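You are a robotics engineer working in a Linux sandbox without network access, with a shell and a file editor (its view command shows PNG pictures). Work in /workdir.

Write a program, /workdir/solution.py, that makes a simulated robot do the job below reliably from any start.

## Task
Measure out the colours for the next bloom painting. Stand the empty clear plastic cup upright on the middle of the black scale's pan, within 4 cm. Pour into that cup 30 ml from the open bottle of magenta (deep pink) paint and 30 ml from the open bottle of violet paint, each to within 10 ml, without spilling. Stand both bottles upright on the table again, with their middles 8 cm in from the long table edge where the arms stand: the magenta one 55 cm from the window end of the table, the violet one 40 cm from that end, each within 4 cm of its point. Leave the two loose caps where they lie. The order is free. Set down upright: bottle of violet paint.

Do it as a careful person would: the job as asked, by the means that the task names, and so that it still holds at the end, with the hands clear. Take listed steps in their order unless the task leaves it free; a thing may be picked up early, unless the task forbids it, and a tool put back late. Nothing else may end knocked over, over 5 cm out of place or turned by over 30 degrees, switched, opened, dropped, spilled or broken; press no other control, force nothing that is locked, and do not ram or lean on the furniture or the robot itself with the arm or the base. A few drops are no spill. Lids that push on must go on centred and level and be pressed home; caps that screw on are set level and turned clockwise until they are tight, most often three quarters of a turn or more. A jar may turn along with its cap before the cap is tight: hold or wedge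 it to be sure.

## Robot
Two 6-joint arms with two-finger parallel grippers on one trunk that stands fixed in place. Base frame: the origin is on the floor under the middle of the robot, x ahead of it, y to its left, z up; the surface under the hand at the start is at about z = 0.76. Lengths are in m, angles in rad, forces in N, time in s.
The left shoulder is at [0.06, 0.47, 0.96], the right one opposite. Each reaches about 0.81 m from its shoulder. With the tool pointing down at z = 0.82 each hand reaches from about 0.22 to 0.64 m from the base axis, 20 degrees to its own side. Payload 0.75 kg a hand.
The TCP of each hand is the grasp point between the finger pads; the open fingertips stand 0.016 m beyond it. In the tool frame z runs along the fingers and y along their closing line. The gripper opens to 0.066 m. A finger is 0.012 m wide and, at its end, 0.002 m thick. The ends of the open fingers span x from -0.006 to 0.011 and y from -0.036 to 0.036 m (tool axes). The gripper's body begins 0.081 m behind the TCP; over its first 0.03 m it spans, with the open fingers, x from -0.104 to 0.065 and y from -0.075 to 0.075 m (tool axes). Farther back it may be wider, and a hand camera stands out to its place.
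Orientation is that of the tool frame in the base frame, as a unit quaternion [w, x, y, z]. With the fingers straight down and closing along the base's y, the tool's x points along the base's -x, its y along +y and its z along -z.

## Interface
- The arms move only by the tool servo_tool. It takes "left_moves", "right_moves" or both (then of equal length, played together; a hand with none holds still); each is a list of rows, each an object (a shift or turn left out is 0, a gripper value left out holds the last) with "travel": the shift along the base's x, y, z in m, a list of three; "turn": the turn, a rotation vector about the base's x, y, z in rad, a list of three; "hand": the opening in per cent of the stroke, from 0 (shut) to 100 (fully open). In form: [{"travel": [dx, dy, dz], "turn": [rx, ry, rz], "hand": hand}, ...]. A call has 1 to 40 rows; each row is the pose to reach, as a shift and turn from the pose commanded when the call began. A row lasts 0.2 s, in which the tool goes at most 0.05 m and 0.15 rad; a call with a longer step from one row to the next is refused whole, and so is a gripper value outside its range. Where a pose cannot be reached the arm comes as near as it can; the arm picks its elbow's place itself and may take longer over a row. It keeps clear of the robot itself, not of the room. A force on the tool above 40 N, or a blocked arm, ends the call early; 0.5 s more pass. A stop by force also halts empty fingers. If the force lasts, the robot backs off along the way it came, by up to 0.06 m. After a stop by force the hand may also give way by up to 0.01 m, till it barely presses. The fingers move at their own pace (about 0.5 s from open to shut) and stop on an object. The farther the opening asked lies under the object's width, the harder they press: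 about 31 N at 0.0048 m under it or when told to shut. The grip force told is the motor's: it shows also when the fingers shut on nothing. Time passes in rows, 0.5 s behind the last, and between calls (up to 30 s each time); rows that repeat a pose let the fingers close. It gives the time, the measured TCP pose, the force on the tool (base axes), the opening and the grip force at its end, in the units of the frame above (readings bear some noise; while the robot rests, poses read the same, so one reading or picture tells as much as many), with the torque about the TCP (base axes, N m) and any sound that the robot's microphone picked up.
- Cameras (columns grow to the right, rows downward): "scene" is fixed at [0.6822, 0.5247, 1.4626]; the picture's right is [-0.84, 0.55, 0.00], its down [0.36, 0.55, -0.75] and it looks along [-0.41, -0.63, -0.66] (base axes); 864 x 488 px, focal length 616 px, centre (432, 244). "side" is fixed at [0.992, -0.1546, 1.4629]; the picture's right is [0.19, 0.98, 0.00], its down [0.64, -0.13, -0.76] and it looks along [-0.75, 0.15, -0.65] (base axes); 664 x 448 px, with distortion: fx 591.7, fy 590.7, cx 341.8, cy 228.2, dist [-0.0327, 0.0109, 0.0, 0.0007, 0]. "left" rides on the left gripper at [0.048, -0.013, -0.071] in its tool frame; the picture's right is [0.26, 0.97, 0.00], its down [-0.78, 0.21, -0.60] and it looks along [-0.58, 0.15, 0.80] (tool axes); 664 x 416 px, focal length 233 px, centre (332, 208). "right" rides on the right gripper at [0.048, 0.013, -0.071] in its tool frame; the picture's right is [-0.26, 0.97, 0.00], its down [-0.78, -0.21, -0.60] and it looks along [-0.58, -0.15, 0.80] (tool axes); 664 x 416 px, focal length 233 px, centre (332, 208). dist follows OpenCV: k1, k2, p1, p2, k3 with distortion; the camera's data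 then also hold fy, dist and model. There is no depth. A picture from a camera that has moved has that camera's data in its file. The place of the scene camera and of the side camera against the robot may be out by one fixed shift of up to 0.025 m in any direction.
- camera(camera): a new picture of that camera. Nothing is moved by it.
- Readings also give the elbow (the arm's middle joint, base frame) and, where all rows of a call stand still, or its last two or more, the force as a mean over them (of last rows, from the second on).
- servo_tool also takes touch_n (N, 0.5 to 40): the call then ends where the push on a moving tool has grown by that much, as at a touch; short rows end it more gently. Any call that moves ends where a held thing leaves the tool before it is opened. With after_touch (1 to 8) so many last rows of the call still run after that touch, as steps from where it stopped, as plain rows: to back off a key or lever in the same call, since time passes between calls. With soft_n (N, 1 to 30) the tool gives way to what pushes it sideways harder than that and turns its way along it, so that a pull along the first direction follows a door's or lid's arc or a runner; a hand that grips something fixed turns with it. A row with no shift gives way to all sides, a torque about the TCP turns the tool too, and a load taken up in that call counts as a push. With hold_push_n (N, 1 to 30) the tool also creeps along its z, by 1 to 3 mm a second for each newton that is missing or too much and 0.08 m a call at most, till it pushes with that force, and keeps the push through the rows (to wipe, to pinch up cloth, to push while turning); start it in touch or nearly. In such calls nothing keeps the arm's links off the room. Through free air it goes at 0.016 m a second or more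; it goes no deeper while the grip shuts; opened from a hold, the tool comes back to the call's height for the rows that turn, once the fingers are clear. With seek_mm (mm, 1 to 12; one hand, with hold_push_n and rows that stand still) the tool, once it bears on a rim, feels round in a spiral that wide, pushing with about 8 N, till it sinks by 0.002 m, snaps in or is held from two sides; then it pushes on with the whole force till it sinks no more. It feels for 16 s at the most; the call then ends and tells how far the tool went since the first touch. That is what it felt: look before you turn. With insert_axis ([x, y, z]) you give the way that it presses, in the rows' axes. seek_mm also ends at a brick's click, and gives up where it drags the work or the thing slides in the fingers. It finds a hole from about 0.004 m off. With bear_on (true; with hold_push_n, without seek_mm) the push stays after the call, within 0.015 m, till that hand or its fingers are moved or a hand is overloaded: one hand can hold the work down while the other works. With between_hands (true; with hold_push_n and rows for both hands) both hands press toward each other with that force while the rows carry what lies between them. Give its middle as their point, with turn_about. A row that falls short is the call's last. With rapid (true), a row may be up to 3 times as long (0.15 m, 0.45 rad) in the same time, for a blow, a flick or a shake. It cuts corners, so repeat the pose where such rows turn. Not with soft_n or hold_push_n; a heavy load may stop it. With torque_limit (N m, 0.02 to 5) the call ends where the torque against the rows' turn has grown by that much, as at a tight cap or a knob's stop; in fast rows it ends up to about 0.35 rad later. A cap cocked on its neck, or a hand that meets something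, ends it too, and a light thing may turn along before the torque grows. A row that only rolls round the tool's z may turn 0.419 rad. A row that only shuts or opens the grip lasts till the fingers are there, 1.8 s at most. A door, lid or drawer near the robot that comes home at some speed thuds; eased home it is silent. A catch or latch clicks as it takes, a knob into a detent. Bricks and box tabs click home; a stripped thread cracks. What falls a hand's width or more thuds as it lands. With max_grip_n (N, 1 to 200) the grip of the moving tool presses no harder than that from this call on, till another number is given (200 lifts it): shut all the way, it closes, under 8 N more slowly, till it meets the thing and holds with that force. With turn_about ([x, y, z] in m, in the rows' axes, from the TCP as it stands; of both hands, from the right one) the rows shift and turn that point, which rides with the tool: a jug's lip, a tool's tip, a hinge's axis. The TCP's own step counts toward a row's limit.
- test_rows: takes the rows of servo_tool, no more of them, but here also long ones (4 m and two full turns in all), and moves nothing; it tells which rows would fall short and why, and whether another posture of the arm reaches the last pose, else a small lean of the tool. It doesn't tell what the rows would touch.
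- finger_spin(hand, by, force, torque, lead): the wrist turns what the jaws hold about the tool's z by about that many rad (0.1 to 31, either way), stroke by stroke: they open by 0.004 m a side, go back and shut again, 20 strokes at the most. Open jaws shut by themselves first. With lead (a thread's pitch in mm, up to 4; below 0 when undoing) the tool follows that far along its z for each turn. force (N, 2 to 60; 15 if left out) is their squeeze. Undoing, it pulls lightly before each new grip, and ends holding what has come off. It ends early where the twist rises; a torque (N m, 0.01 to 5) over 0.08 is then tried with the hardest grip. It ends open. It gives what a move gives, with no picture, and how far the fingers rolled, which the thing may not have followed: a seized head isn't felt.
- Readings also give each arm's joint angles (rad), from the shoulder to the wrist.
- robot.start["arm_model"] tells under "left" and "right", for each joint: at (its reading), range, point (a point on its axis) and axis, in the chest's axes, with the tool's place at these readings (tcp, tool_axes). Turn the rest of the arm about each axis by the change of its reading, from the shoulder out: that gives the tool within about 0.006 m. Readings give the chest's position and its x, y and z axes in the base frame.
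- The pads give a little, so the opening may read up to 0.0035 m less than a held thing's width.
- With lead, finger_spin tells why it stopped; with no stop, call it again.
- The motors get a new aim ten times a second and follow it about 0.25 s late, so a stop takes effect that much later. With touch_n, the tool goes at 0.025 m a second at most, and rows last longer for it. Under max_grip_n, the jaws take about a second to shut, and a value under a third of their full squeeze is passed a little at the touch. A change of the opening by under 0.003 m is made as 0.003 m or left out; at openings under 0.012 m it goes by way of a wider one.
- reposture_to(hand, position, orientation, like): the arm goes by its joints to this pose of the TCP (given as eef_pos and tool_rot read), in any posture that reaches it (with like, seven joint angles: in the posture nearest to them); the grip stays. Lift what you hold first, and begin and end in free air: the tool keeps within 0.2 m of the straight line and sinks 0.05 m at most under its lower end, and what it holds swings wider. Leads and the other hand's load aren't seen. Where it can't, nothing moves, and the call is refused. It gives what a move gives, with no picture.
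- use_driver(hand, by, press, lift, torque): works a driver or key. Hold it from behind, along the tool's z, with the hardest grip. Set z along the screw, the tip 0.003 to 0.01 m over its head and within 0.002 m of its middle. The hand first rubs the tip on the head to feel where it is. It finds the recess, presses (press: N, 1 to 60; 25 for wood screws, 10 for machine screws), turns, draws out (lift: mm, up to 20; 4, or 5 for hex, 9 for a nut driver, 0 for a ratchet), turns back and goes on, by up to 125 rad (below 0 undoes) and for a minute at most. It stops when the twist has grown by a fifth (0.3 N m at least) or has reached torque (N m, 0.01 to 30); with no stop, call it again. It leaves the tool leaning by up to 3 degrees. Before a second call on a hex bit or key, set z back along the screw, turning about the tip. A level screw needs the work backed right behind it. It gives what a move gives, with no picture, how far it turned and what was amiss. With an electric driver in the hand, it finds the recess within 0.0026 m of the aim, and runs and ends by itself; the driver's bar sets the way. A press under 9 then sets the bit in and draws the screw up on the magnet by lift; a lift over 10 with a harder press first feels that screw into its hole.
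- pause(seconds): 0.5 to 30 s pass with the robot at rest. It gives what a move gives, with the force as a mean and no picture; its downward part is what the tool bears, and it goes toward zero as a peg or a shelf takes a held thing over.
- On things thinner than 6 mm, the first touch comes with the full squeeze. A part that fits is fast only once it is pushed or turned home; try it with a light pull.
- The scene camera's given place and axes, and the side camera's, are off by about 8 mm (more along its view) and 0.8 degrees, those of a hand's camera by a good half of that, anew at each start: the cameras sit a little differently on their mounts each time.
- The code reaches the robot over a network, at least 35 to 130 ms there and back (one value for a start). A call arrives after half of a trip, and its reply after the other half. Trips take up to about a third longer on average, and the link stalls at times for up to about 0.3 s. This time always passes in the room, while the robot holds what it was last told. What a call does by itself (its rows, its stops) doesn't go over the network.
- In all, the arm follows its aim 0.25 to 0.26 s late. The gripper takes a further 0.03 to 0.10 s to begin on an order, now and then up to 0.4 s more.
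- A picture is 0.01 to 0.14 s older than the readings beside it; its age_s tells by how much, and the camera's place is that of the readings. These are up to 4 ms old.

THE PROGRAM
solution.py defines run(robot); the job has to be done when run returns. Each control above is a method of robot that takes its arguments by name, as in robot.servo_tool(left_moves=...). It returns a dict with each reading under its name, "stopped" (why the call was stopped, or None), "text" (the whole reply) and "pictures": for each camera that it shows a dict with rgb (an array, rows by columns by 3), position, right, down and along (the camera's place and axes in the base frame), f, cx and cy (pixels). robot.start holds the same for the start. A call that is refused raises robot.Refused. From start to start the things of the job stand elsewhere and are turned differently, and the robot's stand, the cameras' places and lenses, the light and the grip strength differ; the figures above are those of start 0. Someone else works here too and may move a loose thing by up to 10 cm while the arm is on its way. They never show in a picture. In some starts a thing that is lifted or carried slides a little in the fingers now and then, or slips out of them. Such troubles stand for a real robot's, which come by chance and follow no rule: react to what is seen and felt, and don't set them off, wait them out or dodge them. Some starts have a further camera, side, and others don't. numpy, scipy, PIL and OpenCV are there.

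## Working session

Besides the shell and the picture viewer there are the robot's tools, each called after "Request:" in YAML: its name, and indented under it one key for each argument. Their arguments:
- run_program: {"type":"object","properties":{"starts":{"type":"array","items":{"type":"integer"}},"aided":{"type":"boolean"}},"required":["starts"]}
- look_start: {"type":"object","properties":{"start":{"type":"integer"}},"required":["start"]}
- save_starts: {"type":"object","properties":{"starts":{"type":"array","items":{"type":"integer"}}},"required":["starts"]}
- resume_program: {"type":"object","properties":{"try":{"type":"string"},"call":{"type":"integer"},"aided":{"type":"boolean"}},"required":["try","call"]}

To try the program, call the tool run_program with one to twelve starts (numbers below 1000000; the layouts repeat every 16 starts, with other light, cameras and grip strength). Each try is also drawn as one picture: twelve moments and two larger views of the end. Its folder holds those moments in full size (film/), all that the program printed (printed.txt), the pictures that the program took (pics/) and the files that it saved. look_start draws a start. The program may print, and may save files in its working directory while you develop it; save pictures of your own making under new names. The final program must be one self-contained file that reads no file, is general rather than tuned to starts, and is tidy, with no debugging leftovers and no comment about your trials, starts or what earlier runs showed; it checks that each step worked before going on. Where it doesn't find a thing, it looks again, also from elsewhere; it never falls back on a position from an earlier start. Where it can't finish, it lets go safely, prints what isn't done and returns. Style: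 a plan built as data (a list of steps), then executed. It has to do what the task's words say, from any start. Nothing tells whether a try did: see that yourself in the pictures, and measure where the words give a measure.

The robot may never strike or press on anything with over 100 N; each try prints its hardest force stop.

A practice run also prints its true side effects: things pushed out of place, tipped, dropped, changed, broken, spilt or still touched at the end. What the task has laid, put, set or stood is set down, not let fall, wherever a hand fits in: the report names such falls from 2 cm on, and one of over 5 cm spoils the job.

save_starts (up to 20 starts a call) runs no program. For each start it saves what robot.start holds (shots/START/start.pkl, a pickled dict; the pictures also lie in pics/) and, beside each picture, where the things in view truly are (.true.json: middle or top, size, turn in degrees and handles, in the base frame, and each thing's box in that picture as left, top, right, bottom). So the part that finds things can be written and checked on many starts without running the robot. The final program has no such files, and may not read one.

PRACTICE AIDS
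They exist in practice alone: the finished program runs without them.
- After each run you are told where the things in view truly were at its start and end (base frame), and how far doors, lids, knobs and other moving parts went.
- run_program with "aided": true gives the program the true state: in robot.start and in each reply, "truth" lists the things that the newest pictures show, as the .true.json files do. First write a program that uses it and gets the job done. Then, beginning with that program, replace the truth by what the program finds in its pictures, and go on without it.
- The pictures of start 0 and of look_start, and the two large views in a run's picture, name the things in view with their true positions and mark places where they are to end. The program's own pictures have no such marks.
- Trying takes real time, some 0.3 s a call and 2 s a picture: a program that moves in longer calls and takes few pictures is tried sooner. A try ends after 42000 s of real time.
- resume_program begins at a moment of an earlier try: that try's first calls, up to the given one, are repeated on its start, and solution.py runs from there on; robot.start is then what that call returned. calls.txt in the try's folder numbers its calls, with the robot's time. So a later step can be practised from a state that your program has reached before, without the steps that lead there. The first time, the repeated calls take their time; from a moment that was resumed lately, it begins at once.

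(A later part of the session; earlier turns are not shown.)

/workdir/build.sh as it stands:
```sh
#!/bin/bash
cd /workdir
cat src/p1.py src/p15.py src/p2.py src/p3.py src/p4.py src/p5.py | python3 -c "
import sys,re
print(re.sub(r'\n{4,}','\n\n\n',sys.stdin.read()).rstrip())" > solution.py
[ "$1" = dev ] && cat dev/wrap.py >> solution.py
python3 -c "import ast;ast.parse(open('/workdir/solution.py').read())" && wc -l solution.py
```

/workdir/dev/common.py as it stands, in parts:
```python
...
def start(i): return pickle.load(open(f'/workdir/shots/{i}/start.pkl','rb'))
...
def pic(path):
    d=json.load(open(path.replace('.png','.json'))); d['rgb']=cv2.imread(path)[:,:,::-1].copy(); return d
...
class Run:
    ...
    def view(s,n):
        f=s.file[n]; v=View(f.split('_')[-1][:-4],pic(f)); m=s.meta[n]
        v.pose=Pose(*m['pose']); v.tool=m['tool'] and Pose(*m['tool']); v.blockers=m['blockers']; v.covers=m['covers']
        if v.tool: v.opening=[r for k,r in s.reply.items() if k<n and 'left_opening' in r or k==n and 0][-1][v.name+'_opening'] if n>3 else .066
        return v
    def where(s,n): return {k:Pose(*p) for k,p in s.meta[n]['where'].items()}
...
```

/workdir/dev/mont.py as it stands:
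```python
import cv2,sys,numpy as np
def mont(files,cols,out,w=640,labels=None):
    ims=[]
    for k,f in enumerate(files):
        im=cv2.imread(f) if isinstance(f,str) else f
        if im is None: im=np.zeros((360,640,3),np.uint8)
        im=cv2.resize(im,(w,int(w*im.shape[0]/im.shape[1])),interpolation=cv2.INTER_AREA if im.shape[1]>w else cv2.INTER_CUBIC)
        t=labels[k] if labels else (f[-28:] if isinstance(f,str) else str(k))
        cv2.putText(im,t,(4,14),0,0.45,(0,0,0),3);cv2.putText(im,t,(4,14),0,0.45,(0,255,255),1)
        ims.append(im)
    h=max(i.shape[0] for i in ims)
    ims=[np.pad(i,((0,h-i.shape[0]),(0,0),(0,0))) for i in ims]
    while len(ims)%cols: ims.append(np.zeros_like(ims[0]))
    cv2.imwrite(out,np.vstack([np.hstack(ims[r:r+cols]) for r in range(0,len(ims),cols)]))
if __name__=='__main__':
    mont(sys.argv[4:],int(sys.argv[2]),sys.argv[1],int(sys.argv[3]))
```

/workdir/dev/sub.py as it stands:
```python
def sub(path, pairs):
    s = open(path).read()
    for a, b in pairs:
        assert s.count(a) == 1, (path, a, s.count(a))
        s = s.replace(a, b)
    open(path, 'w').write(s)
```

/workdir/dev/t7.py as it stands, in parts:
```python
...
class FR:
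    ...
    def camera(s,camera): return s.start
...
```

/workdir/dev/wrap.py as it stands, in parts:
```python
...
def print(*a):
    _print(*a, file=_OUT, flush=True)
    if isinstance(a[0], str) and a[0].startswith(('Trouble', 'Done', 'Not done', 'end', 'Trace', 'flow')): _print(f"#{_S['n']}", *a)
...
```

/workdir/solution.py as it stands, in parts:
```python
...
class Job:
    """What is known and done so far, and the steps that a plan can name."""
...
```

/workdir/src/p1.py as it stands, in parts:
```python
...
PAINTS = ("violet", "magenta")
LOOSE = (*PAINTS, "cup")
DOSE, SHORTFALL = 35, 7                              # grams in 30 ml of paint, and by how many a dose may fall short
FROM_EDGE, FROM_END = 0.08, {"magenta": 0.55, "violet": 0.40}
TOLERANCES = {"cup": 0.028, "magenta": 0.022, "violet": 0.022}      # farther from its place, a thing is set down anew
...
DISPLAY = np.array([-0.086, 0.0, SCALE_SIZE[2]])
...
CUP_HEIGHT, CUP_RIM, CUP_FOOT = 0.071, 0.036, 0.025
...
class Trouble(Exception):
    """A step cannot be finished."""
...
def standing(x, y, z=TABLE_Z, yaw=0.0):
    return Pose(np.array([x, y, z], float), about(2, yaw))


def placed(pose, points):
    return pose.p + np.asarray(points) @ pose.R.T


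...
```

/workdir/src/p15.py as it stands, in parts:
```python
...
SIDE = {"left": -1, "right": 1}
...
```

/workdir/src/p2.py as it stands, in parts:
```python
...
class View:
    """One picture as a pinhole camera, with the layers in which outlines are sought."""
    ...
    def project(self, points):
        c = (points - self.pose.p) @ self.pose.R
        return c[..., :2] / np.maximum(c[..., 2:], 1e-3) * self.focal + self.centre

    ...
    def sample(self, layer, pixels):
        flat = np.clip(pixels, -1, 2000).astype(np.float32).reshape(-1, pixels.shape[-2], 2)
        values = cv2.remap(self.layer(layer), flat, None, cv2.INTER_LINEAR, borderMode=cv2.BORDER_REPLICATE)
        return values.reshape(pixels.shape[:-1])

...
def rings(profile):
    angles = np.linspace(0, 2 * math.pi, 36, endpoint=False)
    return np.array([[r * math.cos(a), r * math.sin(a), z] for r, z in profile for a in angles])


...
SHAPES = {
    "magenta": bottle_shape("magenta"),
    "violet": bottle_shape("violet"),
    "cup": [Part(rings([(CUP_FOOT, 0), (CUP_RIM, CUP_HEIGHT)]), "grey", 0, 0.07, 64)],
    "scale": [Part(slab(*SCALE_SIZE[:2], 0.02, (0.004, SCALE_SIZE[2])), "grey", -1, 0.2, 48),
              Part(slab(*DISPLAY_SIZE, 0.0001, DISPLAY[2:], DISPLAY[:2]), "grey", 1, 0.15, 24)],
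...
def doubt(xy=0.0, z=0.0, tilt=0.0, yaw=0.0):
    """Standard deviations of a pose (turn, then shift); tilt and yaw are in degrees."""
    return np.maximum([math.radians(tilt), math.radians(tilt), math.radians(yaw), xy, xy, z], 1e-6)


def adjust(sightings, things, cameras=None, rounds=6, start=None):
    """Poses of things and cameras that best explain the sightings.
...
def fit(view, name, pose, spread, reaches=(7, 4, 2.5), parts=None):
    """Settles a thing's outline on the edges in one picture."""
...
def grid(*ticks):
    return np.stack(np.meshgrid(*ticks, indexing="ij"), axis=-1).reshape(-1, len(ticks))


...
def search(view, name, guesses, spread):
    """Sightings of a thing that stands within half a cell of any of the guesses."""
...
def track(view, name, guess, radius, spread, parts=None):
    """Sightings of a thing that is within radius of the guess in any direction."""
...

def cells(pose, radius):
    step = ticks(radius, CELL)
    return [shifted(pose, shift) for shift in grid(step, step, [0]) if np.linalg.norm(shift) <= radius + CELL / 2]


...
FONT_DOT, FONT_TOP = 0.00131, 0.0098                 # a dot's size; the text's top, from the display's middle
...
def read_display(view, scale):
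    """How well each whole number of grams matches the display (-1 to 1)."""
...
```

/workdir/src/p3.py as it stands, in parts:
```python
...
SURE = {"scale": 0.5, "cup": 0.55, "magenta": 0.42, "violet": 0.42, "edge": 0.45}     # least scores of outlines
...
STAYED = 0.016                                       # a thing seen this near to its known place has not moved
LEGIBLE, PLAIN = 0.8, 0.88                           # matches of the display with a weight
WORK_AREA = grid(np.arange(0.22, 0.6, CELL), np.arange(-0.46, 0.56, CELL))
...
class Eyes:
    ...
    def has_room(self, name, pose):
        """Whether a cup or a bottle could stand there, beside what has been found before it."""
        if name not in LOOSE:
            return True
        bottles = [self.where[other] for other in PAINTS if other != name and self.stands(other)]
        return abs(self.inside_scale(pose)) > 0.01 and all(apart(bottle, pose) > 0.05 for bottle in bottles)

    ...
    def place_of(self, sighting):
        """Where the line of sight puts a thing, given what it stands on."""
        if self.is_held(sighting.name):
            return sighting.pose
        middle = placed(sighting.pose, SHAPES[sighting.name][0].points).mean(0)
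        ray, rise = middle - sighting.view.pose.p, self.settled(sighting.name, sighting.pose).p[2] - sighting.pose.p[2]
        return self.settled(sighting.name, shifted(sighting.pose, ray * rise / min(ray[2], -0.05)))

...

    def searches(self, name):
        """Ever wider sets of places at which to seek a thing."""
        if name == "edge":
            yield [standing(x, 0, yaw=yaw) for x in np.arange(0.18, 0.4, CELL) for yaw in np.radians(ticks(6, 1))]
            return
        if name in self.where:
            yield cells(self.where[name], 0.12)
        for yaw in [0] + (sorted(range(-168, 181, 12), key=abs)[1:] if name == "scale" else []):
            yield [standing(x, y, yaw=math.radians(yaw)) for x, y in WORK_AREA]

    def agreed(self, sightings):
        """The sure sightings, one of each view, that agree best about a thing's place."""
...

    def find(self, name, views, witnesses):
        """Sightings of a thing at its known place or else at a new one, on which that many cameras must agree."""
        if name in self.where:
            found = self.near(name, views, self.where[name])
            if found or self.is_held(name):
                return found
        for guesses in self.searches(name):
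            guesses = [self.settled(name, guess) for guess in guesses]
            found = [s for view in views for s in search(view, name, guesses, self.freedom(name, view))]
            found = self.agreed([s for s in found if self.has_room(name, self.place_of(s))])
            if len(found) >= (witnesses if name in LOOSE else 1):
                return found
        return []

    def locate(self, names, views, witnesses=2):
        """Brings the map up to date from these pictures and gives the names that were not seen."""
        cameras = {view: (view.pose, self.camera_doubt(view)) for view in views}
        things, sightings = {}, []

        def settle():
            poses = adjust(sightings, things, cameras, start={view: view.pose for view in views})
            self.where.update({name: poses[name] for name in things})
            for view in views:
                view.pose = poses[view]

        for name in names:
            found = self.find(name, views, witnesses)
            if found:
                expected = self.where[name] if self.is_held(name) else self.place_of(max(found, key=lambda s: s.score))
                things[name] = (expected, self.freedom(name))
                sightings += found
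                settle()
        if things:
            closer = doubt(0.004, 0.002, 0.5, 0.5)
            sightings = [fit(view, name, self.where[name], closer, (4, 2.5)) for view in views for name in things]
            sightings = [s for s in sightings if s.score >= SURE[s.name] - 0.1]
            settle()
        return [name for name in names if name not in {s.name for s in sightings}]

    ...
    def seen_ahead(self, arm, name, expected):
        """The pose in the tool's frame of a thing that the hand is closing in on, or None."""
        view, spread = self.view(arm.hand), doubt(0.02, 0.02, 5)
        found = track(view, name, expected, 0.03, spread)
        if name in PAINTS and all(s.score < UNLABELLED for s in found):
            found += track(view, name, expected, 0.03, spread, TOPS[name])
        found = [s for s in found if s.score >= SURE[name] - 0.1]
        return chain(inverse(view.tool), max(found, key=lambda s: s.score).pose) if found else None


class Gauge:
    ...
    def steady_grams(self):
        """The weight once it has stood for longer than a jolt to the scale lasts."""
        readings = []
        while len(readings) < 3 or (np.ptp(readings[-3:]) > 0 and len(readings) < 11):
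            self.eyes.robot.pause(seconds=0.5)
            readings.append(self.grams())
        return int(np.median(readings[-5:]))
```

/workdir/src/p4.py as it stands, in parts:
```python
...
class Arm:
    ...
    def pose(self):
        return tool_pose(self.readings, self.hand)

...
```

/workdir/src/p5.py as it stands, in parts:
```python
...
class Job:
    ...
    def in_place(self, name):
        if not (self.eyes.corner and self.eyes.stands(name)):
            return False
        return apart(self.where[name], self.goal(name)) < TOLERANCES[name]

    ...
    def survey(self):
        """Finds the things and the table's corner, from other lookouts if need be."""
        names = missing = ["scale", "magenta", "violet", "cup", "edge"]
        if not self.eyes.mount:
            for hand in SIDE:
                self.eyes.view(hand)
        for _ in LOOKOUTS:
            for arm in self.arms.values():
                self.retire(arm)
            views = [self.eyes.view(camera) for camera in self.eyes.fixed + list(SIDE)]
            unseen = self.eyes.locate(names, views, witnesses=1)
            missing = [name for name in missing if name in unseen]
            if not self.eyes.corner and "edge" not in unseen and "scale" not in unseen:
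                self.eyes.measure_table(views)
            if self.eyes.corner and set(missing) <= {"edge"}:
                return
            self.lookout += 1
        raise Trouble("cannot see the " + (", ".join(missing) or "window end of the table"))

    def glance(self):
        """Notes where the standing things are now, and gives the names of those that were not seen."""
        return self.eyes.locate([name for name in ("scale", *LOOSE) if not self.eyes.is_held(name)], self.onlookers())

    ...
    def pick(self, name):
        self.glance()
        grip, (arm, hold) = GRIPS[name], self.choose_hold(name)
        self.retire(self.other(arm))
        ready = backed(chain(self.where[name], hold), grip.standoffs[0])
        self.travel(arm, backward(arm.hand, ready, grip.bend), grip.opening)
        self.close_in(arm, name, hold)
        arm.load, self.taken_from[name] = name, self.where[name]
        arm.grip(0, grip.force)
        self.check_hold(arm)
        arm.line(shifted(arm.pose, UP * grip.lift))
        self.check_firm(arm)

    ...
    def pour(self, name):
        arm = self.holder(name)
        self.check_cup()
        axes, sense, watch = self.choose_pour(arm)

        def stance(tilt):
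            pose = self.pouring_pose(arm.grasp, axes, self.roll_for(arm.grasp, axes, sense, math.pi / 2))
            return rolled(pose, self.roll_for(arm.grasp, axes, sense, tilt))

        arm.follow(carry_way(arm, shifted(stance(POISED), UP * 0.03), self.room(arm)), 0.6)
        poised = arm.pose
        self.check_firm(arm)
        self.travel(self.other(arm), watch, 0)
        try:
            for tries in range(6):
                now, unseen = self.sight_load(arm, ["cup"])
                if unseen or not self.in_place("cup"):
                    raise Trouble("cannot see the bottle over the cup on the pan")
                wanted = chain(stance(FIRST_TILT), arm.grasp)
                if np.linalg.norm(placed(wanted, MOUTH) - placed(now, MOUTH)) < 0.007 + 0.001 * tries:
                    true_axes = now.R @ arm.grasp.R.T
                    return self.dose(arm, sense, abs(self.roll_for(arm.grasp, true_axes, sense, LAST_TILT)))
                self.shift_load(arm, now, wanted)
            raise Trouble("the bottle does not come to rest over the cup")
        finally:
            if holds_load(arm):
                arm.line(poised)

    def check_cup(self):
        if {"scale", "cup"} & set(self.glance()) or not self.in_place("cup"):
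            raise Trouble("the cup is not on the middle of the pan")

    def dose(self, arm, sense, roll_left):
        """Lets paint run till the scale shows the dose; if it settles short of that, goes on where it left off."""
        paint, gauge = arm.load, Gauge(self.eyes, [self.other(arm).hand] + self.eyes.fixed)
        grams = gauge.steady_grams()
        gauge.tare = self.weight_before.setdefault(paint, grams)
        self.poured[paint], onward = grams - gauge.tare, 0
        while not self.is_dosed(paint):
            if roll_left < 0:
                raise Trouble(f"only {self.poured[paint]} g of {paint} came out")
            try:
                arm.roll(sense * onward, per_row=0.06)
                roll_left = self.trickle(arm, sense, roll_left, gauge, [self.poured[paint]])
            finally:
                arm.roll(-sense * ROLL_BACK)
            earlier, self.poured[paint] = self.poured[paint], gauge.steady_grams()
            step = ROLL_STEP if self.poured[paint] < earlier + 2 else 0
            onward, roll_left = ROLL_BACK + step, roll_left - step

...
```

View /workdir/dev/m1.png

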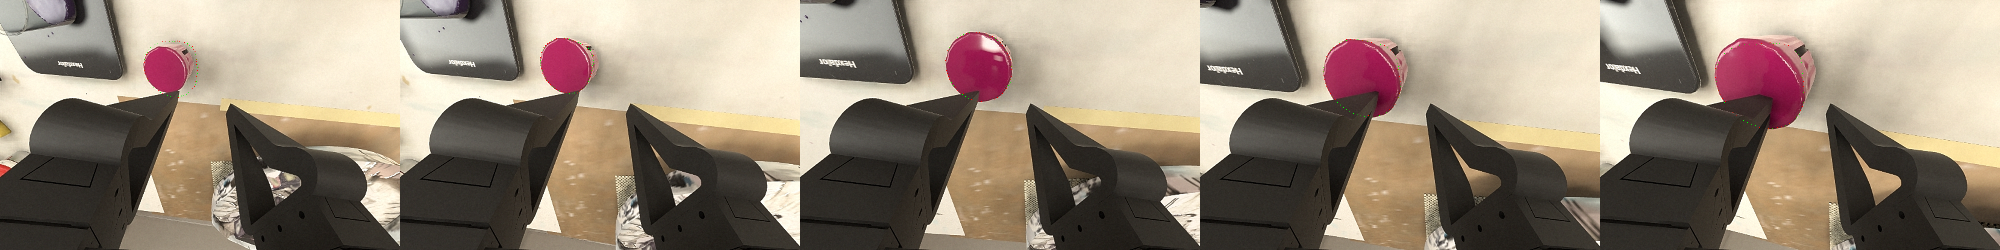

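```bash
cd /workdir && export OMP_NUM_THREADS=1 OPENBLAS_NUM_THREADS=1 && cat > dev/t44.py <<'EOF'
exec(open('/workdir/dev/common.py').read())
def frac(s,pts,thr=.04):
    if not len(pts): return 0
    px=s.view.project(placed(s.pose,pts)); return round(float(np.mean(sum(s.view.sample(p,px) for p in PAINTS)>thr)),2)
def feats(s):
    up=s.points[s.points[:,2]>.04]
    return [frac(s,rings([(.028,.071)])),frac(s,rings([(.02,.071)])),frac(s,rings([(.012,.071)])),frac(s,up*[.7,.7,.95]),frac(s,up*[.8,.8,.95])]
D='/workdir/runs/038_start526/pics/'
S=standing(0.41,0.103); P=standing(0.475,0.268); ph=[]
for n in (296,297,302,303,360,361,362,363,389,390,391,416,417,418,419,441,442,443,444):
    f=glob.glob(D+'%03d_*.png'%n)[0]; v=View(f.split('_')[-1][:-4],pic(f))
    s=track(v,'scale',S,0.045,doubt(.03,.015,3,10))
    if s and s[0].score>.4:
        Q=adjust([s[0]],{'scale':(S,doubt())},{v:(v.pose,doubt(.018,.018,2,2))}); v.pose=Q[v]
    ph+=[feats(x) for x in search(v,'cup',cells(P,.04),doubt(.03,.015,3,0)) if x.score>=.55]
print('phantom',len(ph)); print(np.percentile(ph,[0,5,10,25,50],axis=0).T)
res=[]
for d in sorted(glob.glob('/workdir/runs/*/log.pkl'))[-40:]:
    k=d.split('/')[-2]; R=Run(k.split('_')[0]+':'+k.split('start')[1])
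    ns=[n for n in R.meta if 'cup' in R.meta[n]['where'] and not any(R.meta[n]['held'][h][0] for h in SIDE)]
    ns=[n for n in ns if R.file[n].endswith(('scene.png','side.png')) or any(n-j in R.file and R.file[n-j].endswith('scene.png') for j in (1,2,3))]
    for n in ns:
        v=R.view(n); C=R.where(n)['cup']
        fs=[x for x in track(v,'cup',C,.03,doubt(.03,.015,3,0)) if x.score>.55 and np.linalg.norm(x.pose.p-C.p)<.03]
        if fs: res.append((k,n,v.name,round(fs[0].score,2),feats(fs[0])))
c=np.array([r[4] for r in res]); print('real',len(res)); print(np.percentile(c,[50,75,90,95,99,100],axis=0).T)
for r in sorted(res,key=lambda r:-r[4][3])[:12]: print(r)
EOF
timeout 560 python3 dev/t44.py
```

```text
phantom 42
[[0.17  0.316 0.473 0.58  0.67 ]
 [0.08  0.443 0.562 0.83  0.94 ]
 [0.17  0.374 0.703 1.    1.   ]
 [0.    0.362 0.51  0.772 0.9  ]
 [0.    0.31  0.356 0.725 0.855]]
real 599
[[0.    0.19  0.28  0.312 0.36  0.39 ]
 [0.    0.11  0.31  0.36  0.44  0.53 ]
 [0.    0.    0.286 0.44  0.56  0.72 ]
 [0.    0.06  0.16  0.2   0.31  0.78 ]
 [0.    0.03  0.12  0.16  0.22  0.56 ]]
('025_start130', 398, 'left', 0.81, [0.25, 0.25, 0.0, 0.78, 0.56])
('025_start121', 382, 'left', 0.92, [0.39, 0.36, 0.47, 0.38, 0.33])
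('025_start120', 411, 'left', 0.96, [0.36, 0.44, 0.5, 0.36, 0.28])
('025_start122', 372, 'left', 0.99, [0.36, 0.31, 0.36, 0.35, 0.3])
('015_start48', 433, 'left', 0.97, [0.33, 0.44, 0.56, 0.32, 0.21])
('016_start13', 413, 'left', 0.89, [0.31, 0.36, 0.44, 0.31, 0.23])
('024_start118', 29, 'scene', 0.85, [0.33, 0.36, 0.19, 0.31, 0.22])
('024_start118', 50, 'scene', 0.85, [0.33, 0.31, 0.17, 0.3, 0.21])
('025_start124', 319, 'left', 0.56, [0.06, 0.0, 0.0, 0.3, 0.3])
('021_start109', 345, 'left', 0.86, [0.28, 0.33, 0.47, 0.29, 0.21])
('021_start106', 391, 'left', 0.79, [0.17, 0.14, 0.06, 0.27, 0.2])
('024_start118', 47, 'scene', 0.84, [0.36, 0.36, 0.17, 0.27, 0.21])
```

```bash
cd /workdir && export OMP_NUM_THREADS=1 OPENBLAS_NUM_THREADS=1 && python3 - <<'EOF'
exec(open('dev/sub.py').read())
sub('src/p1.py',[('''FROM_EDGE, FROM_END =''','''LEAST_TARE = 3                                       # grams that the scale shows when the cup stands on it
FROM_EDGE, FROM_END =''')])
sub('src/p2.py',[('''def cells(pose, radius):''','''def is_clear(sighting):
    """Whether a thing with the cup's outline is see-through at its rim, as the cup is even with paint in it."""
    pixels = sighting.view.project(placed(sighting.pose, rings([(0.028, CUP_HEIGHT)])))
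    return np.mean(sum(sighting.view.sample(paint, pixels) for paint in PAINTS) > 0.04) < 0.45


def cells(pose, radius):''')])
sub('src/p3.py',[('''    def searches(self, name):
''','''    def searches(self, name, thorough):
'''),
('''            yield cells(self.where[name], 0.12)
''','''            yield cells(self.where[name], 0.12)
        if not thorough:
            return
'''),
('''    def find(self, name, views, witnesses):
        """Sightings of a thing at its known place or else at a new one, on which that many cameras must agree."""
''','''    def find(self, name, views, thorough):
        """Sightings of a thing at its known place or else at a new one; if not thorough, nearby and by two cameras."""
'''),
('''        for guesses in self.searches(name):
''','''        for guesses in self.searches(name, thorough):
'''),
('''            found = self.agreed([s for s in found if self.has_room(name, self.place_of(s))])
            if len(found) >= (witnesses if name in LOOSE else 1):
''','''            found = [s for s in found if self.has_room(name, self.place_of(s)) and (name != "cup" or is_clear(s))]
            found = self.agreed(found)
            if len(found) >= (2 if name in LOOSE and not thorough else 1):
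'''),
('def locate(self, names, views, witnesses=2):','def locate(self, names, views, thorough=False):'),
('found = self.find(name, views, witnesses)','found = self.find(name, views, thorough)'),
('''        found = [s for s in found if s.score >= SURE[name] - 0.1]
''','''        found = [s for s in found if s.score >= SURE[name] - 0.1 and s.pose.p[2] > self.where[name].p[2] - SUNKEN]
'''),
('''LEGIBLE, PLAIN =''','''SUNKEN = 0.03                                        # what seems to stand this far under the table is something else
LEGIBLE, PLAIN =''')])
sub('src/p5.py',[('views, witnesses=1)','views, thorough=True)'),
('''        self.check_cup()
''','''        self.glance()
        if not self.in_place("cup"):
            raise Trouble("the cup is not on the middle of the pan")
'''),
('''    def check_cup(self):
        if {"scale", "cup"} & set(self.glance()) or not self.in_place("cup"):
            raise Trouble("the cup is not on the middle of the pan")

''',''),
('''        """Notes where the standing things are now, and gives the names of those that were not seen."""
        return self.eyes.locate(''','''        """Notes where the standing things are now."""
        self.eyes.locate('''),
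('''        grams = gauge.steady_grams()
''','''        grams = gauge.steady_grams()
        if grams < LEAST_TARE:
            raise Trouble("the scale does not show the cup's weight")
''')])
EOF
grep -n "glance\|witnesses" src/*.py; awk 'length>120' src/*.py; ./build.sh; md5sum solution.py; cp solution.py dev/solution_039.py; sed -i 's/check_cup/glance/' dev/t10.py; sed -n 20,60p dev/t10.py
```

```text
src/p5.py:141:    def glance(self):
src/p5.py:179:        self.glance()
src/p5.py:264:        self.glance()
src/p5.py:419:        self.glance()
1585 solution.py
e4fdb9e0abced08cfc494e3585364642  solution.py
    if seed is not None:
        r=np.random.default_rng(seed)
        for _ in range(999):
            n=r.choice(['cup','violet','magenta']); a=r.uniform(0,6.3); p=shifted(T[n],r.uniform(.04,.1)*np.array([np.cos(a),np.sin(a),0]))
            if p.p[0]>T['table'].p[0]+.03 and J.eyes.inside_scale(p)<-.04 and all(np.linalg.norm(p.p-T[m].p)>.075 for m in('cup','violet','magenta') if m!=n): break
        J.where[n]=p; log.append(f'moved {n} {p.p[:2]}')
    if os.environ.get('ATGOAL'): J.where.update({n:J.goal(n) for n in PAINTS})
    for h in SIDE: J.eyes.mount[h]=chain(inverse(tool_pose(J.readings,h)),View(h,J.robot.start['pictures'][h]).pose)
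    J.eyes.expect_load=lambda a,v:J.where.update({a.load:chain(a.pose,a.grasp)}); J.lookout=int(os.environ.get('LOOK',0)); J.eyes.view=lambda c:None; J.eyes.locate=lambda *a,**k:[]
    J.eyes.seen_ahead=lambda a,n,e:chain(inverse(a.pose),e)
    J.eyes.true_tool=lambda v:J.holder('cup').pose
    def dose(arm,sense,tilt): J.poured[arm.load]=30; w=J.other(arm); log.append(f'   pour q {arm.joints.round(2)} yaw {np.degrees(np.arctan2(*arm.pose.R[1::-1,2])):.0f} pitch {-np.degrees(np.arcsin(arm.pose.R[2,2])):.0f} left {np.degrees(tilt):.0f} sense {sense} watch {(w.pose.p-J.where["cup"].p).round(2)} {w.joints.round(1)}')
    J.dose=dose
    og=J.release
    def rel(arm): log.append(f'   set {arm.load} q {arm.joints.round(2)} yaw {np.degrees(np.arctan2(*arm.pose.R[1::-1,2])):.0f} min margin {margins(arm.hand,arm.joints,J.room(arm,floor=0),.066).min():.2f}'); og(arm)
    J.release=rel
    t0=time.time()
    try:
        for a in J.arms.values(): J.retire(a)
        for a,n in make_plan(J):
            log.append(a+' '+n); getattr(J,a)(n)
            if a=='pick': arm=J.holder(n); log[-1]+=f' {arm.hand} q {arm.joints.round(2)} yaw {np.degrees(np.arctan2(*arm.pose.R[1::-1,2])):.0f} pitch {-np.degrees(np.arcsin(arm.pose.R[2,2])):.0f}'
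        for a in J.arms.values(): J.retire(a)
        if verbose: print(i,round(time.time()-t0,1),'\n  '+'\n  '.join(l for l in log if not l.startswith(('place','pour'))))
    except Trouble as e: print(i,seed,'FAIL',e,log[1],log[-1])
if os.environ.get('HOLD'): BOTTLE_GRIP.holds[:]=[(Pose(np.array([0,0,float(os.environ.get('HZ',.07))]),pointing(0,math.radians(float(os.environ['HOLD'])))),0)]
if __name__=='__main__':
  if sys.argv[1]=='r':
    for s in range(int(sys.argv[2]),int(sys.argv[3])): trial(s%16,s,False)
  else:
    for i in map(int,sys.argv[2:]): trial(i,None,sys.argv[1]=='v')
```

Request:
run_program:
  starts: [526]

```text
start 526: the program ran to its end; ended at 275 s after 366 calls; force stops 0; side effects: none; picture: runs/039_start526/film.png
truly, at the start (base frame, m): mixing cup middle [0.487, 0.401, 0.796], turned -36.0 degrees; paint scale pan top [0.428, 0.103, 0.778], turned -90.0 degrees; bottle of magenta paint middle [0.482, 0.271, 0.834], turned -120.0 degrees; front of the table top [0.39, -0.17, 0.76], turned -90.0 degrees; bottle of violet paint middle [0.397, -0.176, 0.834], turned 68.0 degrees; paint scale tare button middle [0.324, 0.048, 0.779], slid to -0.0 (shut 0.0, open 0.002); paint scale middle [0.41, 0.103, 0.769], turned -90.0 degrees; spirit level middle [0.535, -0.277, 0.786], turned -90.0 degrees; lid middle [0.35, 0.4, 0.769], turned -90.0 degrees; lid middle [0.35, -0.35, 0.769], turned -90.0 degrees; sponge middle [0.66, -0.21, 0.776]
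truly, at the end (base frame, m): mixing cup middle [0.427, 0.114, 0.814], turned -80.0 degrees; paint scale pan top [0.428, 0.103, 0.778], turned -90.0 degrees; bottle of magenta paint middle [0.343, -0.083, 0.834], turned -146.0 degrees; front of the table top [0.39, -0.17, 0.76], turned -90.0 degrees; bottle of violet paint middle [0.334, -0.233, 0.834], turned -40.0 degrees; paint scale tare button middle [0.324, 0.048, 0.779], slid to -0.0 (shut 0.0, open 0.002); lid middle [0.35, -0.35, 0.769], turned -90.0 degrees; paint scale middle [0.41, 0.103, 0.769], turned -90.0 degrees; lid middle [0.35, 0.4, 0.769], turned -90.0 degrees; spirit level middle [0.535, -0.277, 0.786], turned -90.0 degrees
truly, parts that move: paint scale tare button slides from 0 (shut) to 2 (open) mm: -0 at the start, -0 to -0 on the way, -0 at the end; paint tray turns from 0 (shut) to 360 (open) degrees: 0 at the start, 0 to 0 on the way, 0 at the end; dial turns from 0 (shut) to 355 (open) degrees: 0 at the start, 0 to 0 on the way, 0 at the end; medium pump slides from 0 (shut) to 13 (open) mm: -0 at the start, -0 to -0 on the way, -0 at the end; blower switch slides from 0 (shut) to 14 (open) mm: 0 at the start, 0 to 0 on the way, 0 at the end
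Done: 32 g of violet, 33 g of magenta in the cup.
```

Request:
resume_program:
  try: "runs/038_start526"
  call: 331

```text
start 526: the program crashed; ended at 300 s after 22 calls; force stops 0; side effects: violet bottle is still touched; picture: runs/040_start526/film.png
truly, at the start (base frame, m): mixing cup middle [0.487, 0.401, 0.796], turned -36.0 degrees; paint scale pan top [0.428, 0.103, 0.778], turned -90.0 degrees; bottle of magenta paint middle [0.482, 0.271, 0.834], turned -120.0 degrees; front of the table top [0.39, -0.17, 0.76], turned -90.0 degrees; bottle of violet paint middle [0.397, -0.176, 0.834], turned 68.0 degrees; paint scale tare button middle [0.324, 0.048, 0.779], slid to -0.0 (shut 0.0, open 0.002); paint scale middle [0.41, 0.103, 0.769], turned -90.0 degrees; spirit level middle [0.535, -0.277, 0.786], turned -90.0 degrees; lid middle [0.35, 0.4, 0.769], turned -90.0 degrees; lid middle [0.35, -0.35, 0.769], turned -90.0 degrees; sponge middle [0.66, -0.21, 0.776]
truly, at the end (base frame, m): mixing cup middle [0.422, 0.123, 0.814], turned -86.0 degrees; paint scale pan top [0.428, 0.103, 0.778], turned -90.0 degrees; bottle of magenta paint middle [0.348, -0.085, 0.834], turned -154.0 degrees; front of the table top [0.39, -0.17, 0.76], turned -90.0 degrees; bottle of violet paint middle [0.333, -0.227, 0.927], turned -33.0 degrees; lid middle [0.35, -0.35, 0.769], turned -90.0 degrees; spirit level middle [0.535, -0.277, 0.786], turned -90.0 degrees; paint scale tare button middle [0.324, 0.048, 0.779], slid to -0.0 (shut 0.0, open 0.002); sponge middle [0.66, -0.21, 0.776]; paint scale middle [0.41, 0.103, 0.769], turned -90.0 degrees; flat brush middle [0.64, -0.38, 0.768], turned -90.0 degrees; lid middle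 [0.35, 0.4, 0.769], turned -90.0 degrees
truly, parts that move: paint scale tare button slides from 0 (shut) to 2 (open) mm: -0 at the start, -0 to -0 on the way, -0 at the end; paint tray turns from 0 (shut) to 360 (open) degrees: 0 at the start, 0 to 0 on the way, 0 at the end; medium pump slides from 0 (shut) to 13 (open) mm: -0 at the start, -0 to -0 on the way, -0 at the end; dial turns from 0 (shut) to 355 (open) degrees: 0 at the start, 0 to 0 on the way, 0 at the end; blower switch slides from 0 (shut) to 14 (open) mm: 0 at the start, 0 to 0 on the way, 0 at the end
Traceback (most recent call last):
  File "solution.py", line 1580, in run
    getattr(job, action)(name)
    ~~~~~~~~~~~~~~~~~~~~^^^^^^
  File "solution.py", line 1486, in pour
    axes, sense, watch = self.choose_pour(arm)
                         ~~~~~~~~~~~~~~~~^^^^^
  File "solution.py", line 1434, in choose_pour
    watch = self.choose_watch(arm, joints) if cost < 25 else None
            ~~~~~~~~~~~~~~~~~^^^^^^^^^^^^^
  File "solution.py", line 1458, in choose_watch
    lens = View(arm.hand, self.robot.start["pictures"][arm.hand])
                          ~~~~~~~~~~~~~~~~~~~~~~~~~~~~^^^^^^^^^^
KeyError: 'left'
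```

```bash
cd /workdir && cat > dev/resume.py <<'EOF'

_run = run
def run(robot):
    robot.start['pictures'] = {c: robot.camera(camera=c)['pictures'][c] for c in ('scene', 'side', 'left', 'right')}
    _s = Job.survey
    def survey(job):
        _s(job); print('map', {k: v.p[:2].round(3).tolist() for k, v in job.where.items()})
    Job.survey = survey
    _run(robot)
EOF
cat dev/resume.py >> solution.py
```

```text
(no output)
```

Request:
resume_program:
  try: "runs/038_start526"
  call: 331

```text
start 526: the program ran to its end; ended at 1273 s after 1032 calls; force stops 0; side effects: none; picture: runs/041_start526/film.png
truly, at the start (base frame, m): mixing cup middle [0.487, 0.401, 0.796], turned -36.0 degrees; paint scale pan top [0.428, 0.103, 0.778], turned -90.0 degrees; bottle of magenta paint middle [0.482, 0.271, 0.834], turned -120.0 degrees; front of the table top [0.39, -0.17, 0.76], turned -90.0 degrees; bottle of violet paint middle [0.397, -0.176, 0.834], turned 68.0 degrees; paint scale tare button middle [0.324, 0.048, 0.779], slid to -0.0 (shut 0.0, open 0.002); paint scale middle [0.41, 0.103, 0.769], turned -90.0 degrees; spirit level middle [0.535, -0.277, 0.786], turned -90.0 degrees; lid middle [0.35, 0.4, 0.769], turned -90.0 degrees; lid middle [0.35, -0.35, 0.769], turned -90.0 degrees; sponge middle [0.66, -0.21, 0.776]
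truly, at the end (base frame, m): mixing cup middle [0.422, 0.123, 0.814], turned -86.0 degrees; paint scale pan top [0.428, 0.103, 0.778], turned -90.0 degrees; bottle of magenta paint middle [0.408, -0.091, 0.834], turned -100.0 degrees; front of the table top [0.39, -0.17, 0.76], turned -90.0 degrees; bottle of violet paint middle [0.337, -0.23, 0.834], turned -133.0 degrees; paint scale tare button middle [0.324, 0.048, 0.779], slid to -0.0 (shut 0.0, open 0.002); lid middle [0.35, -0.35, 0.769], turned -90.0 degrees; paint scale middle [0.41, 0.103, 0.769], turned -90.0 degrees; lid middle [0.35, 0.4, 0.769], turned -90.0 degrees; spirit level middle [0.535, -0.277, 0.786], turned -90.0 degrees
truly, parts that move: paint scale tare button slides from 0 (shut) to 2 (open) mm: -0 at the start, -0 to -0 on the way, -0 at the end; medium pump slides from 0 (shut) to 13 (open) mm: -0 at the start, -0 to -0 on the way, -0 at the end; dial turns from 0 (shut) to 355 (open) degrees: 0 at the start, 0 to 0 on the way, 0 at the end; blower switch slides from 0 (shut) to 14 (open) mm: 0 at the start, 0 to 0 on the way, 0 at the end
map {'scale': [0.411, 0.104], 'magenta': [0.35, -0.089], 'violet': [0.339, -0.235], 'cup': [0.423, 0.124], 'edge': [0.256, 0.019]}
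Trouble: the violet has slid in the fingers.
map {'scale': [0.411, 0.107], 'magenta': [0.352, -0.089], 'violet': [0.346, -0.222], 'cup': [0.424, 0.132], 'edge': [0.257, 0.036]}
Trouble: cannot read the scale any more.
map {'scale': [0.411, 0.107], 'magenta': [0.353, -0.085], 'violet': [0.34, -0.232], 'cup': [0.423, 0.126], 'edge': [0.257, 0.104]}
Trouble: cannot see the bottle over the cup on the pan.
map {'scale': [0.411, 0.104], 'magenta': [0.363, -0.078], 'violet': [0.34, -0.235], 'cup': [0.423, 0.124], 'edge': [0.255, 0.11]}
Trouble: cannot read the scale.
map {'scale': [0.41, 0.104], 'magenta': [0.388, -0.074], 'violet': [0.34, -0.234], 'cup': [0.422, 0.124], 'edge': [0.256, 0.1]}
Trouble: cannot read the scale.
map {'scale': [0.411, 0.107], 'magenta': [0.393, -0.069], 'violet': [0.341, -0.23], 'cup': [0.423, 0.126], 'edge': [0.257, 0.101]}
Trouble: the magenta has slid in the fingers.
map {'scale': [0.411, 0.104], 'magenta': [0.396, -0.072], 'violet': [0.34, -0.232], 'cup': [0.423, 0.124], 'edge': [0.255, 0.12]}
Trouble: cannot read the scale.
map {'scale': [0.411, 0.105], 'magenta': [0.397, -0.069], 'violet': [0.341, -0.232], 'cup': [0.423, 0.125], 'edge': [0.256, 0.123]}
Trouble: cannot see the bottle over the cup on the pan.
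map {'scale': [0.411, 0.107], 'magenta': [0.403, -0.064], 'violet': [0.341, -0.23], 'cup': [0.423, 0.126], 'edge': [0.257, 0.103]}
Trouble: the magenta has slid in the fingers.
map {'scale': [0.411, 0.105], 'magenta': [0.4, -0.081], 'violet': [0.34, -0.234], 'cup': [0.423, 0.124], 'edge': [0.255, 0.112]}
Trouble: cannot read the scale.
map {'scale': [0.411, 0.106], 'magenta': [0.404, -0.084], 'violet': [0.341, -0.232], 'cup': [0.423, 0.125], 'edge': [0.257, 0.102]}
Trouble: cannot read the scale.
map {'scale': [0.411, 0.107], 'magenta': [0.407, -0.086], 'violet': [0.341, -0.23], 'cup': [0.423, 0.127], 'edge': [0.257, 0.103]}
Trouble: cannot read the scale.
Not done: pick the magenta, pour the magenta, place the magenta
```

```bash
cd /workdir && ./build.sh && md5sum solution.py
```

```text
1585 solution.py
e4fdb9e0abced08cfc494e3585364642  solution.py
```

```bash
cd /workdir && md5sum solution.py
ls runs/041_start526/pics/*.png | sed 's/.*\///' | sort -n | tr '\n' ' ' | cut -c1-5000
```

```text
e4fdb9e0abced08cfc494e3585364642  solution.py
367_scene.png 368_side.png 369_left.png 370_right.png 371_left.png 372_right.png 373_scene.png 374_side.png 375_left.png 376_right.png 377_scene.png 378_side.png 379_left.png 380_right.png 385_right.png 387_right.png 389_right.png 392_right.png 394_right.png 396_right.png 400_right.png 401_scene.png 402_side.png 403_left.png 407_right.png 408_scene.png 409_side.png 410_left.png 412_right.png 413_scene.png 414_side.png 415_left.png 429_scene.png 430_side.png 431_left.png 432_right.png 433_scene.png 434_side.png 435_left.png 436_right.png 440_right.png 442_right.png 444_right.png 446_right.png 448_right.png 451_right.png 452_scene.png 453_side.png 454_left.png 456_right.png 458_right.png 459_scene.png 460_side.png 461_left.png 464_right.png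 465_scene.png 466_side.png 467_left.png 468_left.png 470_left.png 472_left.png 474_left.png 476_left.png 478_left.png 480_left.png 482_left.png 484_left.png 486_left.png 488_left.png 490_left.png 492_left.png 494_left.png 496_left.png 498_left.png 500_left.png 503_left.png 505_left.png 507_left.png 509_left.png 511_left.png 513_left.png 515_left.png 516_left.png 517_left.png 518_left.png 519_left.png 520_left.png 521_left.png 522_left.png 523_left.png 524_left.png 525_left.png 526_left.png 527_left.png 528_left.png 529_left.png 530_left.png 531_left.png 532_left.png 533_left.png 536_left.png 538_left.png 540_left.png 542_scene.png 543_side.png 544_left.png 547_right.png 548_scene.png 549_side.png 550_left.png 552_right.png 553_scene.png 554_side.png 555_left.png 557_right.png 558_scene.png 559_side.png 560_left.png 569_scene.png 570_side.png 571_left.png 572_right.png 580_left.png 582_left.png 584_left.png 587_left.png 589_left.png 591_left.png 592_scene.png 593_side.png 594_right.png 596_left.png 598_left.png 599_scene.png 600_side.png 601_right.png 603_left.png 604_scene.png 605_side.png 606_right.png 607_right.png 609_right.png 611_right.png 613_right.png 615_right.png 617_right.png 619_right.png 621_right.png 623_right.png 625_right.png 627_right.png 629_right.png 631_right.png 633_right.png 635_right.png 637_right.png 639_right.png 641_right.png 643_right.png 645_right.png 647_right.png 649_right.png 651_right.png 653_right.png 655_right.png 656_right.png 657_right.png 658_right.png 659_right.png 660_right.png 665_left.png 666_scene.png 667_side.png 668_right.png 671_left.png 672_scene.png 673_side.png 674_right.png 676_left.png 677_scene.png 678_side.png 679_right.png 694_scene.png 695_side.png 696_left.png 697_right.png 698_scene.png 699_side.png 700_left.png 701_right.png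 705_left.png 707_left.png 709_left.png 711_left.png 713_left.png 715_left.png 716_scene.png 717_side.png 718_right.png 720_left.png 722_left.png 723_scene.png 724_side.png 725_right.png 727_left.png 728_scene.png 729_side.png 730_right.png 734_left.png 735_scene.png 736_side.png 737_right.png 740_left.png 741_scene.png 742_side.png 743_right.png 745_left.png 746_scene.png 747_side.png 748_right.png 750_left.png 751_scene.png 752_side.png 753_right.png 767_scene.png 768_side.png 769_left.png 770_right.png 771_scene.png 772_side.png 773_left.png 774_right.png 778_left.png 780_left.png 782_left.png 784_left.png 786_left.png 788_left.png 789_scene.png 790_side.png 791_right.png 793_left.png 795_left.png 796_scene.png 797_side.png 798_right.png 800_left.png 801_scene.png 802_side.png 803_right.png 805_left.png 806_scene.png 807_side.png 808_right.png 810_left.png 811_scene.png 812_side.png 813_right.png 814_right.png 815_scene.png 816_side.png 820_left.png 821_scene.png 822_side.png 823_right.png 826_left.png 827_scene.png 828_side.png 829_right.png 831_left.png 832_scene.png 833_side.png 834_right.png 836_left.png 837_scene.png 838_side.png 839_right.png 854_scene.png 855_side.png 856_left.png 857_right.png 858_scene.png 859_side.png 860_left.png 861_right.png 865_left.png 867_left.png 869_left.png 871_left.png 873_left.png 875_left.png 876_scene.png 877_side.png 878_right.png 880_left.png 882_left.png 883_scene.png 884_side.png 885_right.png 887_left.png 888_scene.png 889_side.png 890_right.png 892_left.png 893_scene.png 894_side.png 895_right.png 897_left.png 898_scene.png 899_side.png 900_right.png 902_left.png 903_scene.png 904_side.png 905_right.png 906_right.png 907_scene.png 908_side.png 912_left.png 913_scene.png 914_side.png 915_right.png 918_left.png 919_scene.png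 920_side.png 921_right.png 923_left.png 924_scene.png 925_side.png 926_right.png 940_scene.png 941_side.png 942_left.png 943_right.png 944_scene.png 945_side.png 946_left.png 947_right.png 952_left.png 954_left.png 956_left.png 958_left.png 960_left.png 962_left.png 965_left.png 966_scene.png 967_side.png 968_right.png 971_left.png 972_scene.png 973_side.png 974_right.png 976_left.png 977_scene.png 978_side.png 979_right.png 992_scene.png 993_side.png 994_left.png 995_right.png 996_scene.png 997_side.png 998_left.png 999_right.png 1003_left.png 1005_left.png 1007_left.png 1009_left.png 1011_left.png 1013_left.png 1014_scene.png 101
```

View /workdir/runs/041_start526/film.png

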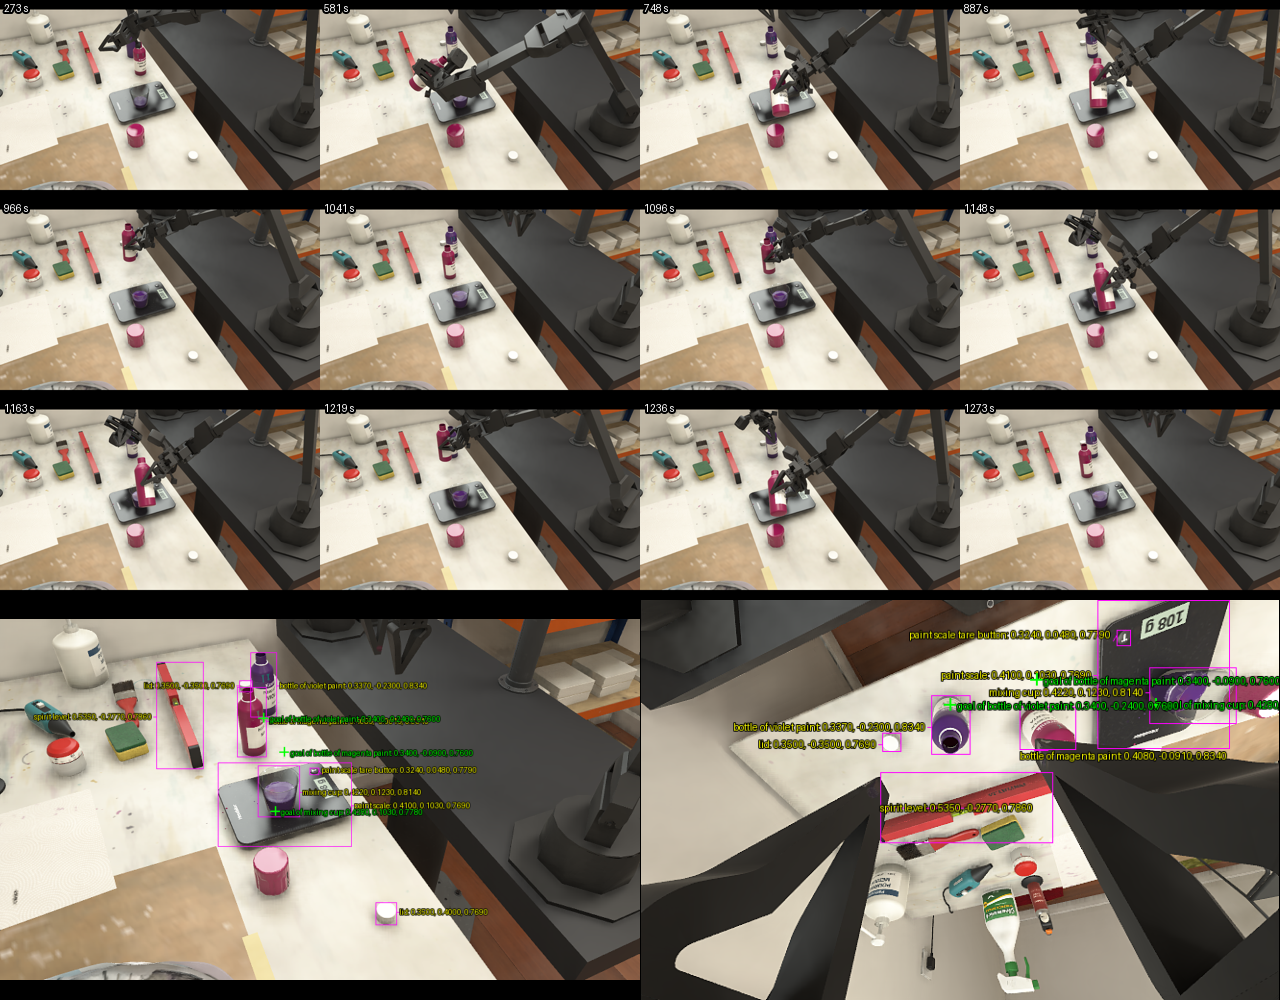

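```bash
cd /workdir && export OMP_NUM_THREADS=1 OPENBLAS_NUM_THREADS=1 && cat > dev/t45.py <<'EOF'
exec(open('/workdir/dev/common.py').read())
D='/workdir/runs/041_start526/pics/'
S=standing(0.41,0.103); ims=[]
for n in (607,651,653,655,656,657,658,659,660,697,814,906):
    f=glob.glob(D+'%03d_*.png'%n)[0]; v=View(f.split('_')[-1][:-4],pic(f)); fr=doubt(.03,.015,3,10)
    s=track(v,'scale',S,0.045,fr)[0]; P=fit(v,'scale',s.pose,fr).pose
    m=read_display(v,P); P=fit(v,"scale",P,doubt(0.004,0.003,1,1),(4,2),SHAPES["scale"][1:]).pose
    rows,columns=FONT_TOP-(np.arange(60)-10)*FONT_DOT/3,(79.5-np.arange(160))*FONT_DOT/3
    p=v.sample("grey",v.project(placed(P,DISPLAY+grid(rows,columns,[0])))).reshape(60,160)
    ims.append(cv2.resize(np.clip(p/p.max()*255,0,255).astype(np.uint8),None,fx=2,fy=2)); print(n,m.argmax(),m.max().round(2))
cv2.imwrite('/workdir/dev/m1.png',np.vstack([np.hstack(ims[i:i+4]) for i in (0,4,8)]))
EOF
python3 dev/t45.py
```

```text
607 1 0.47
651 1 0.47
653 0 0.44
655 95 0.92
656 0 0.45
657 9 0.43
658 80 0.5
659 80 0.46
660 101 0.42
697 93 0.57
814 108 0.56
906 108 0.75
```

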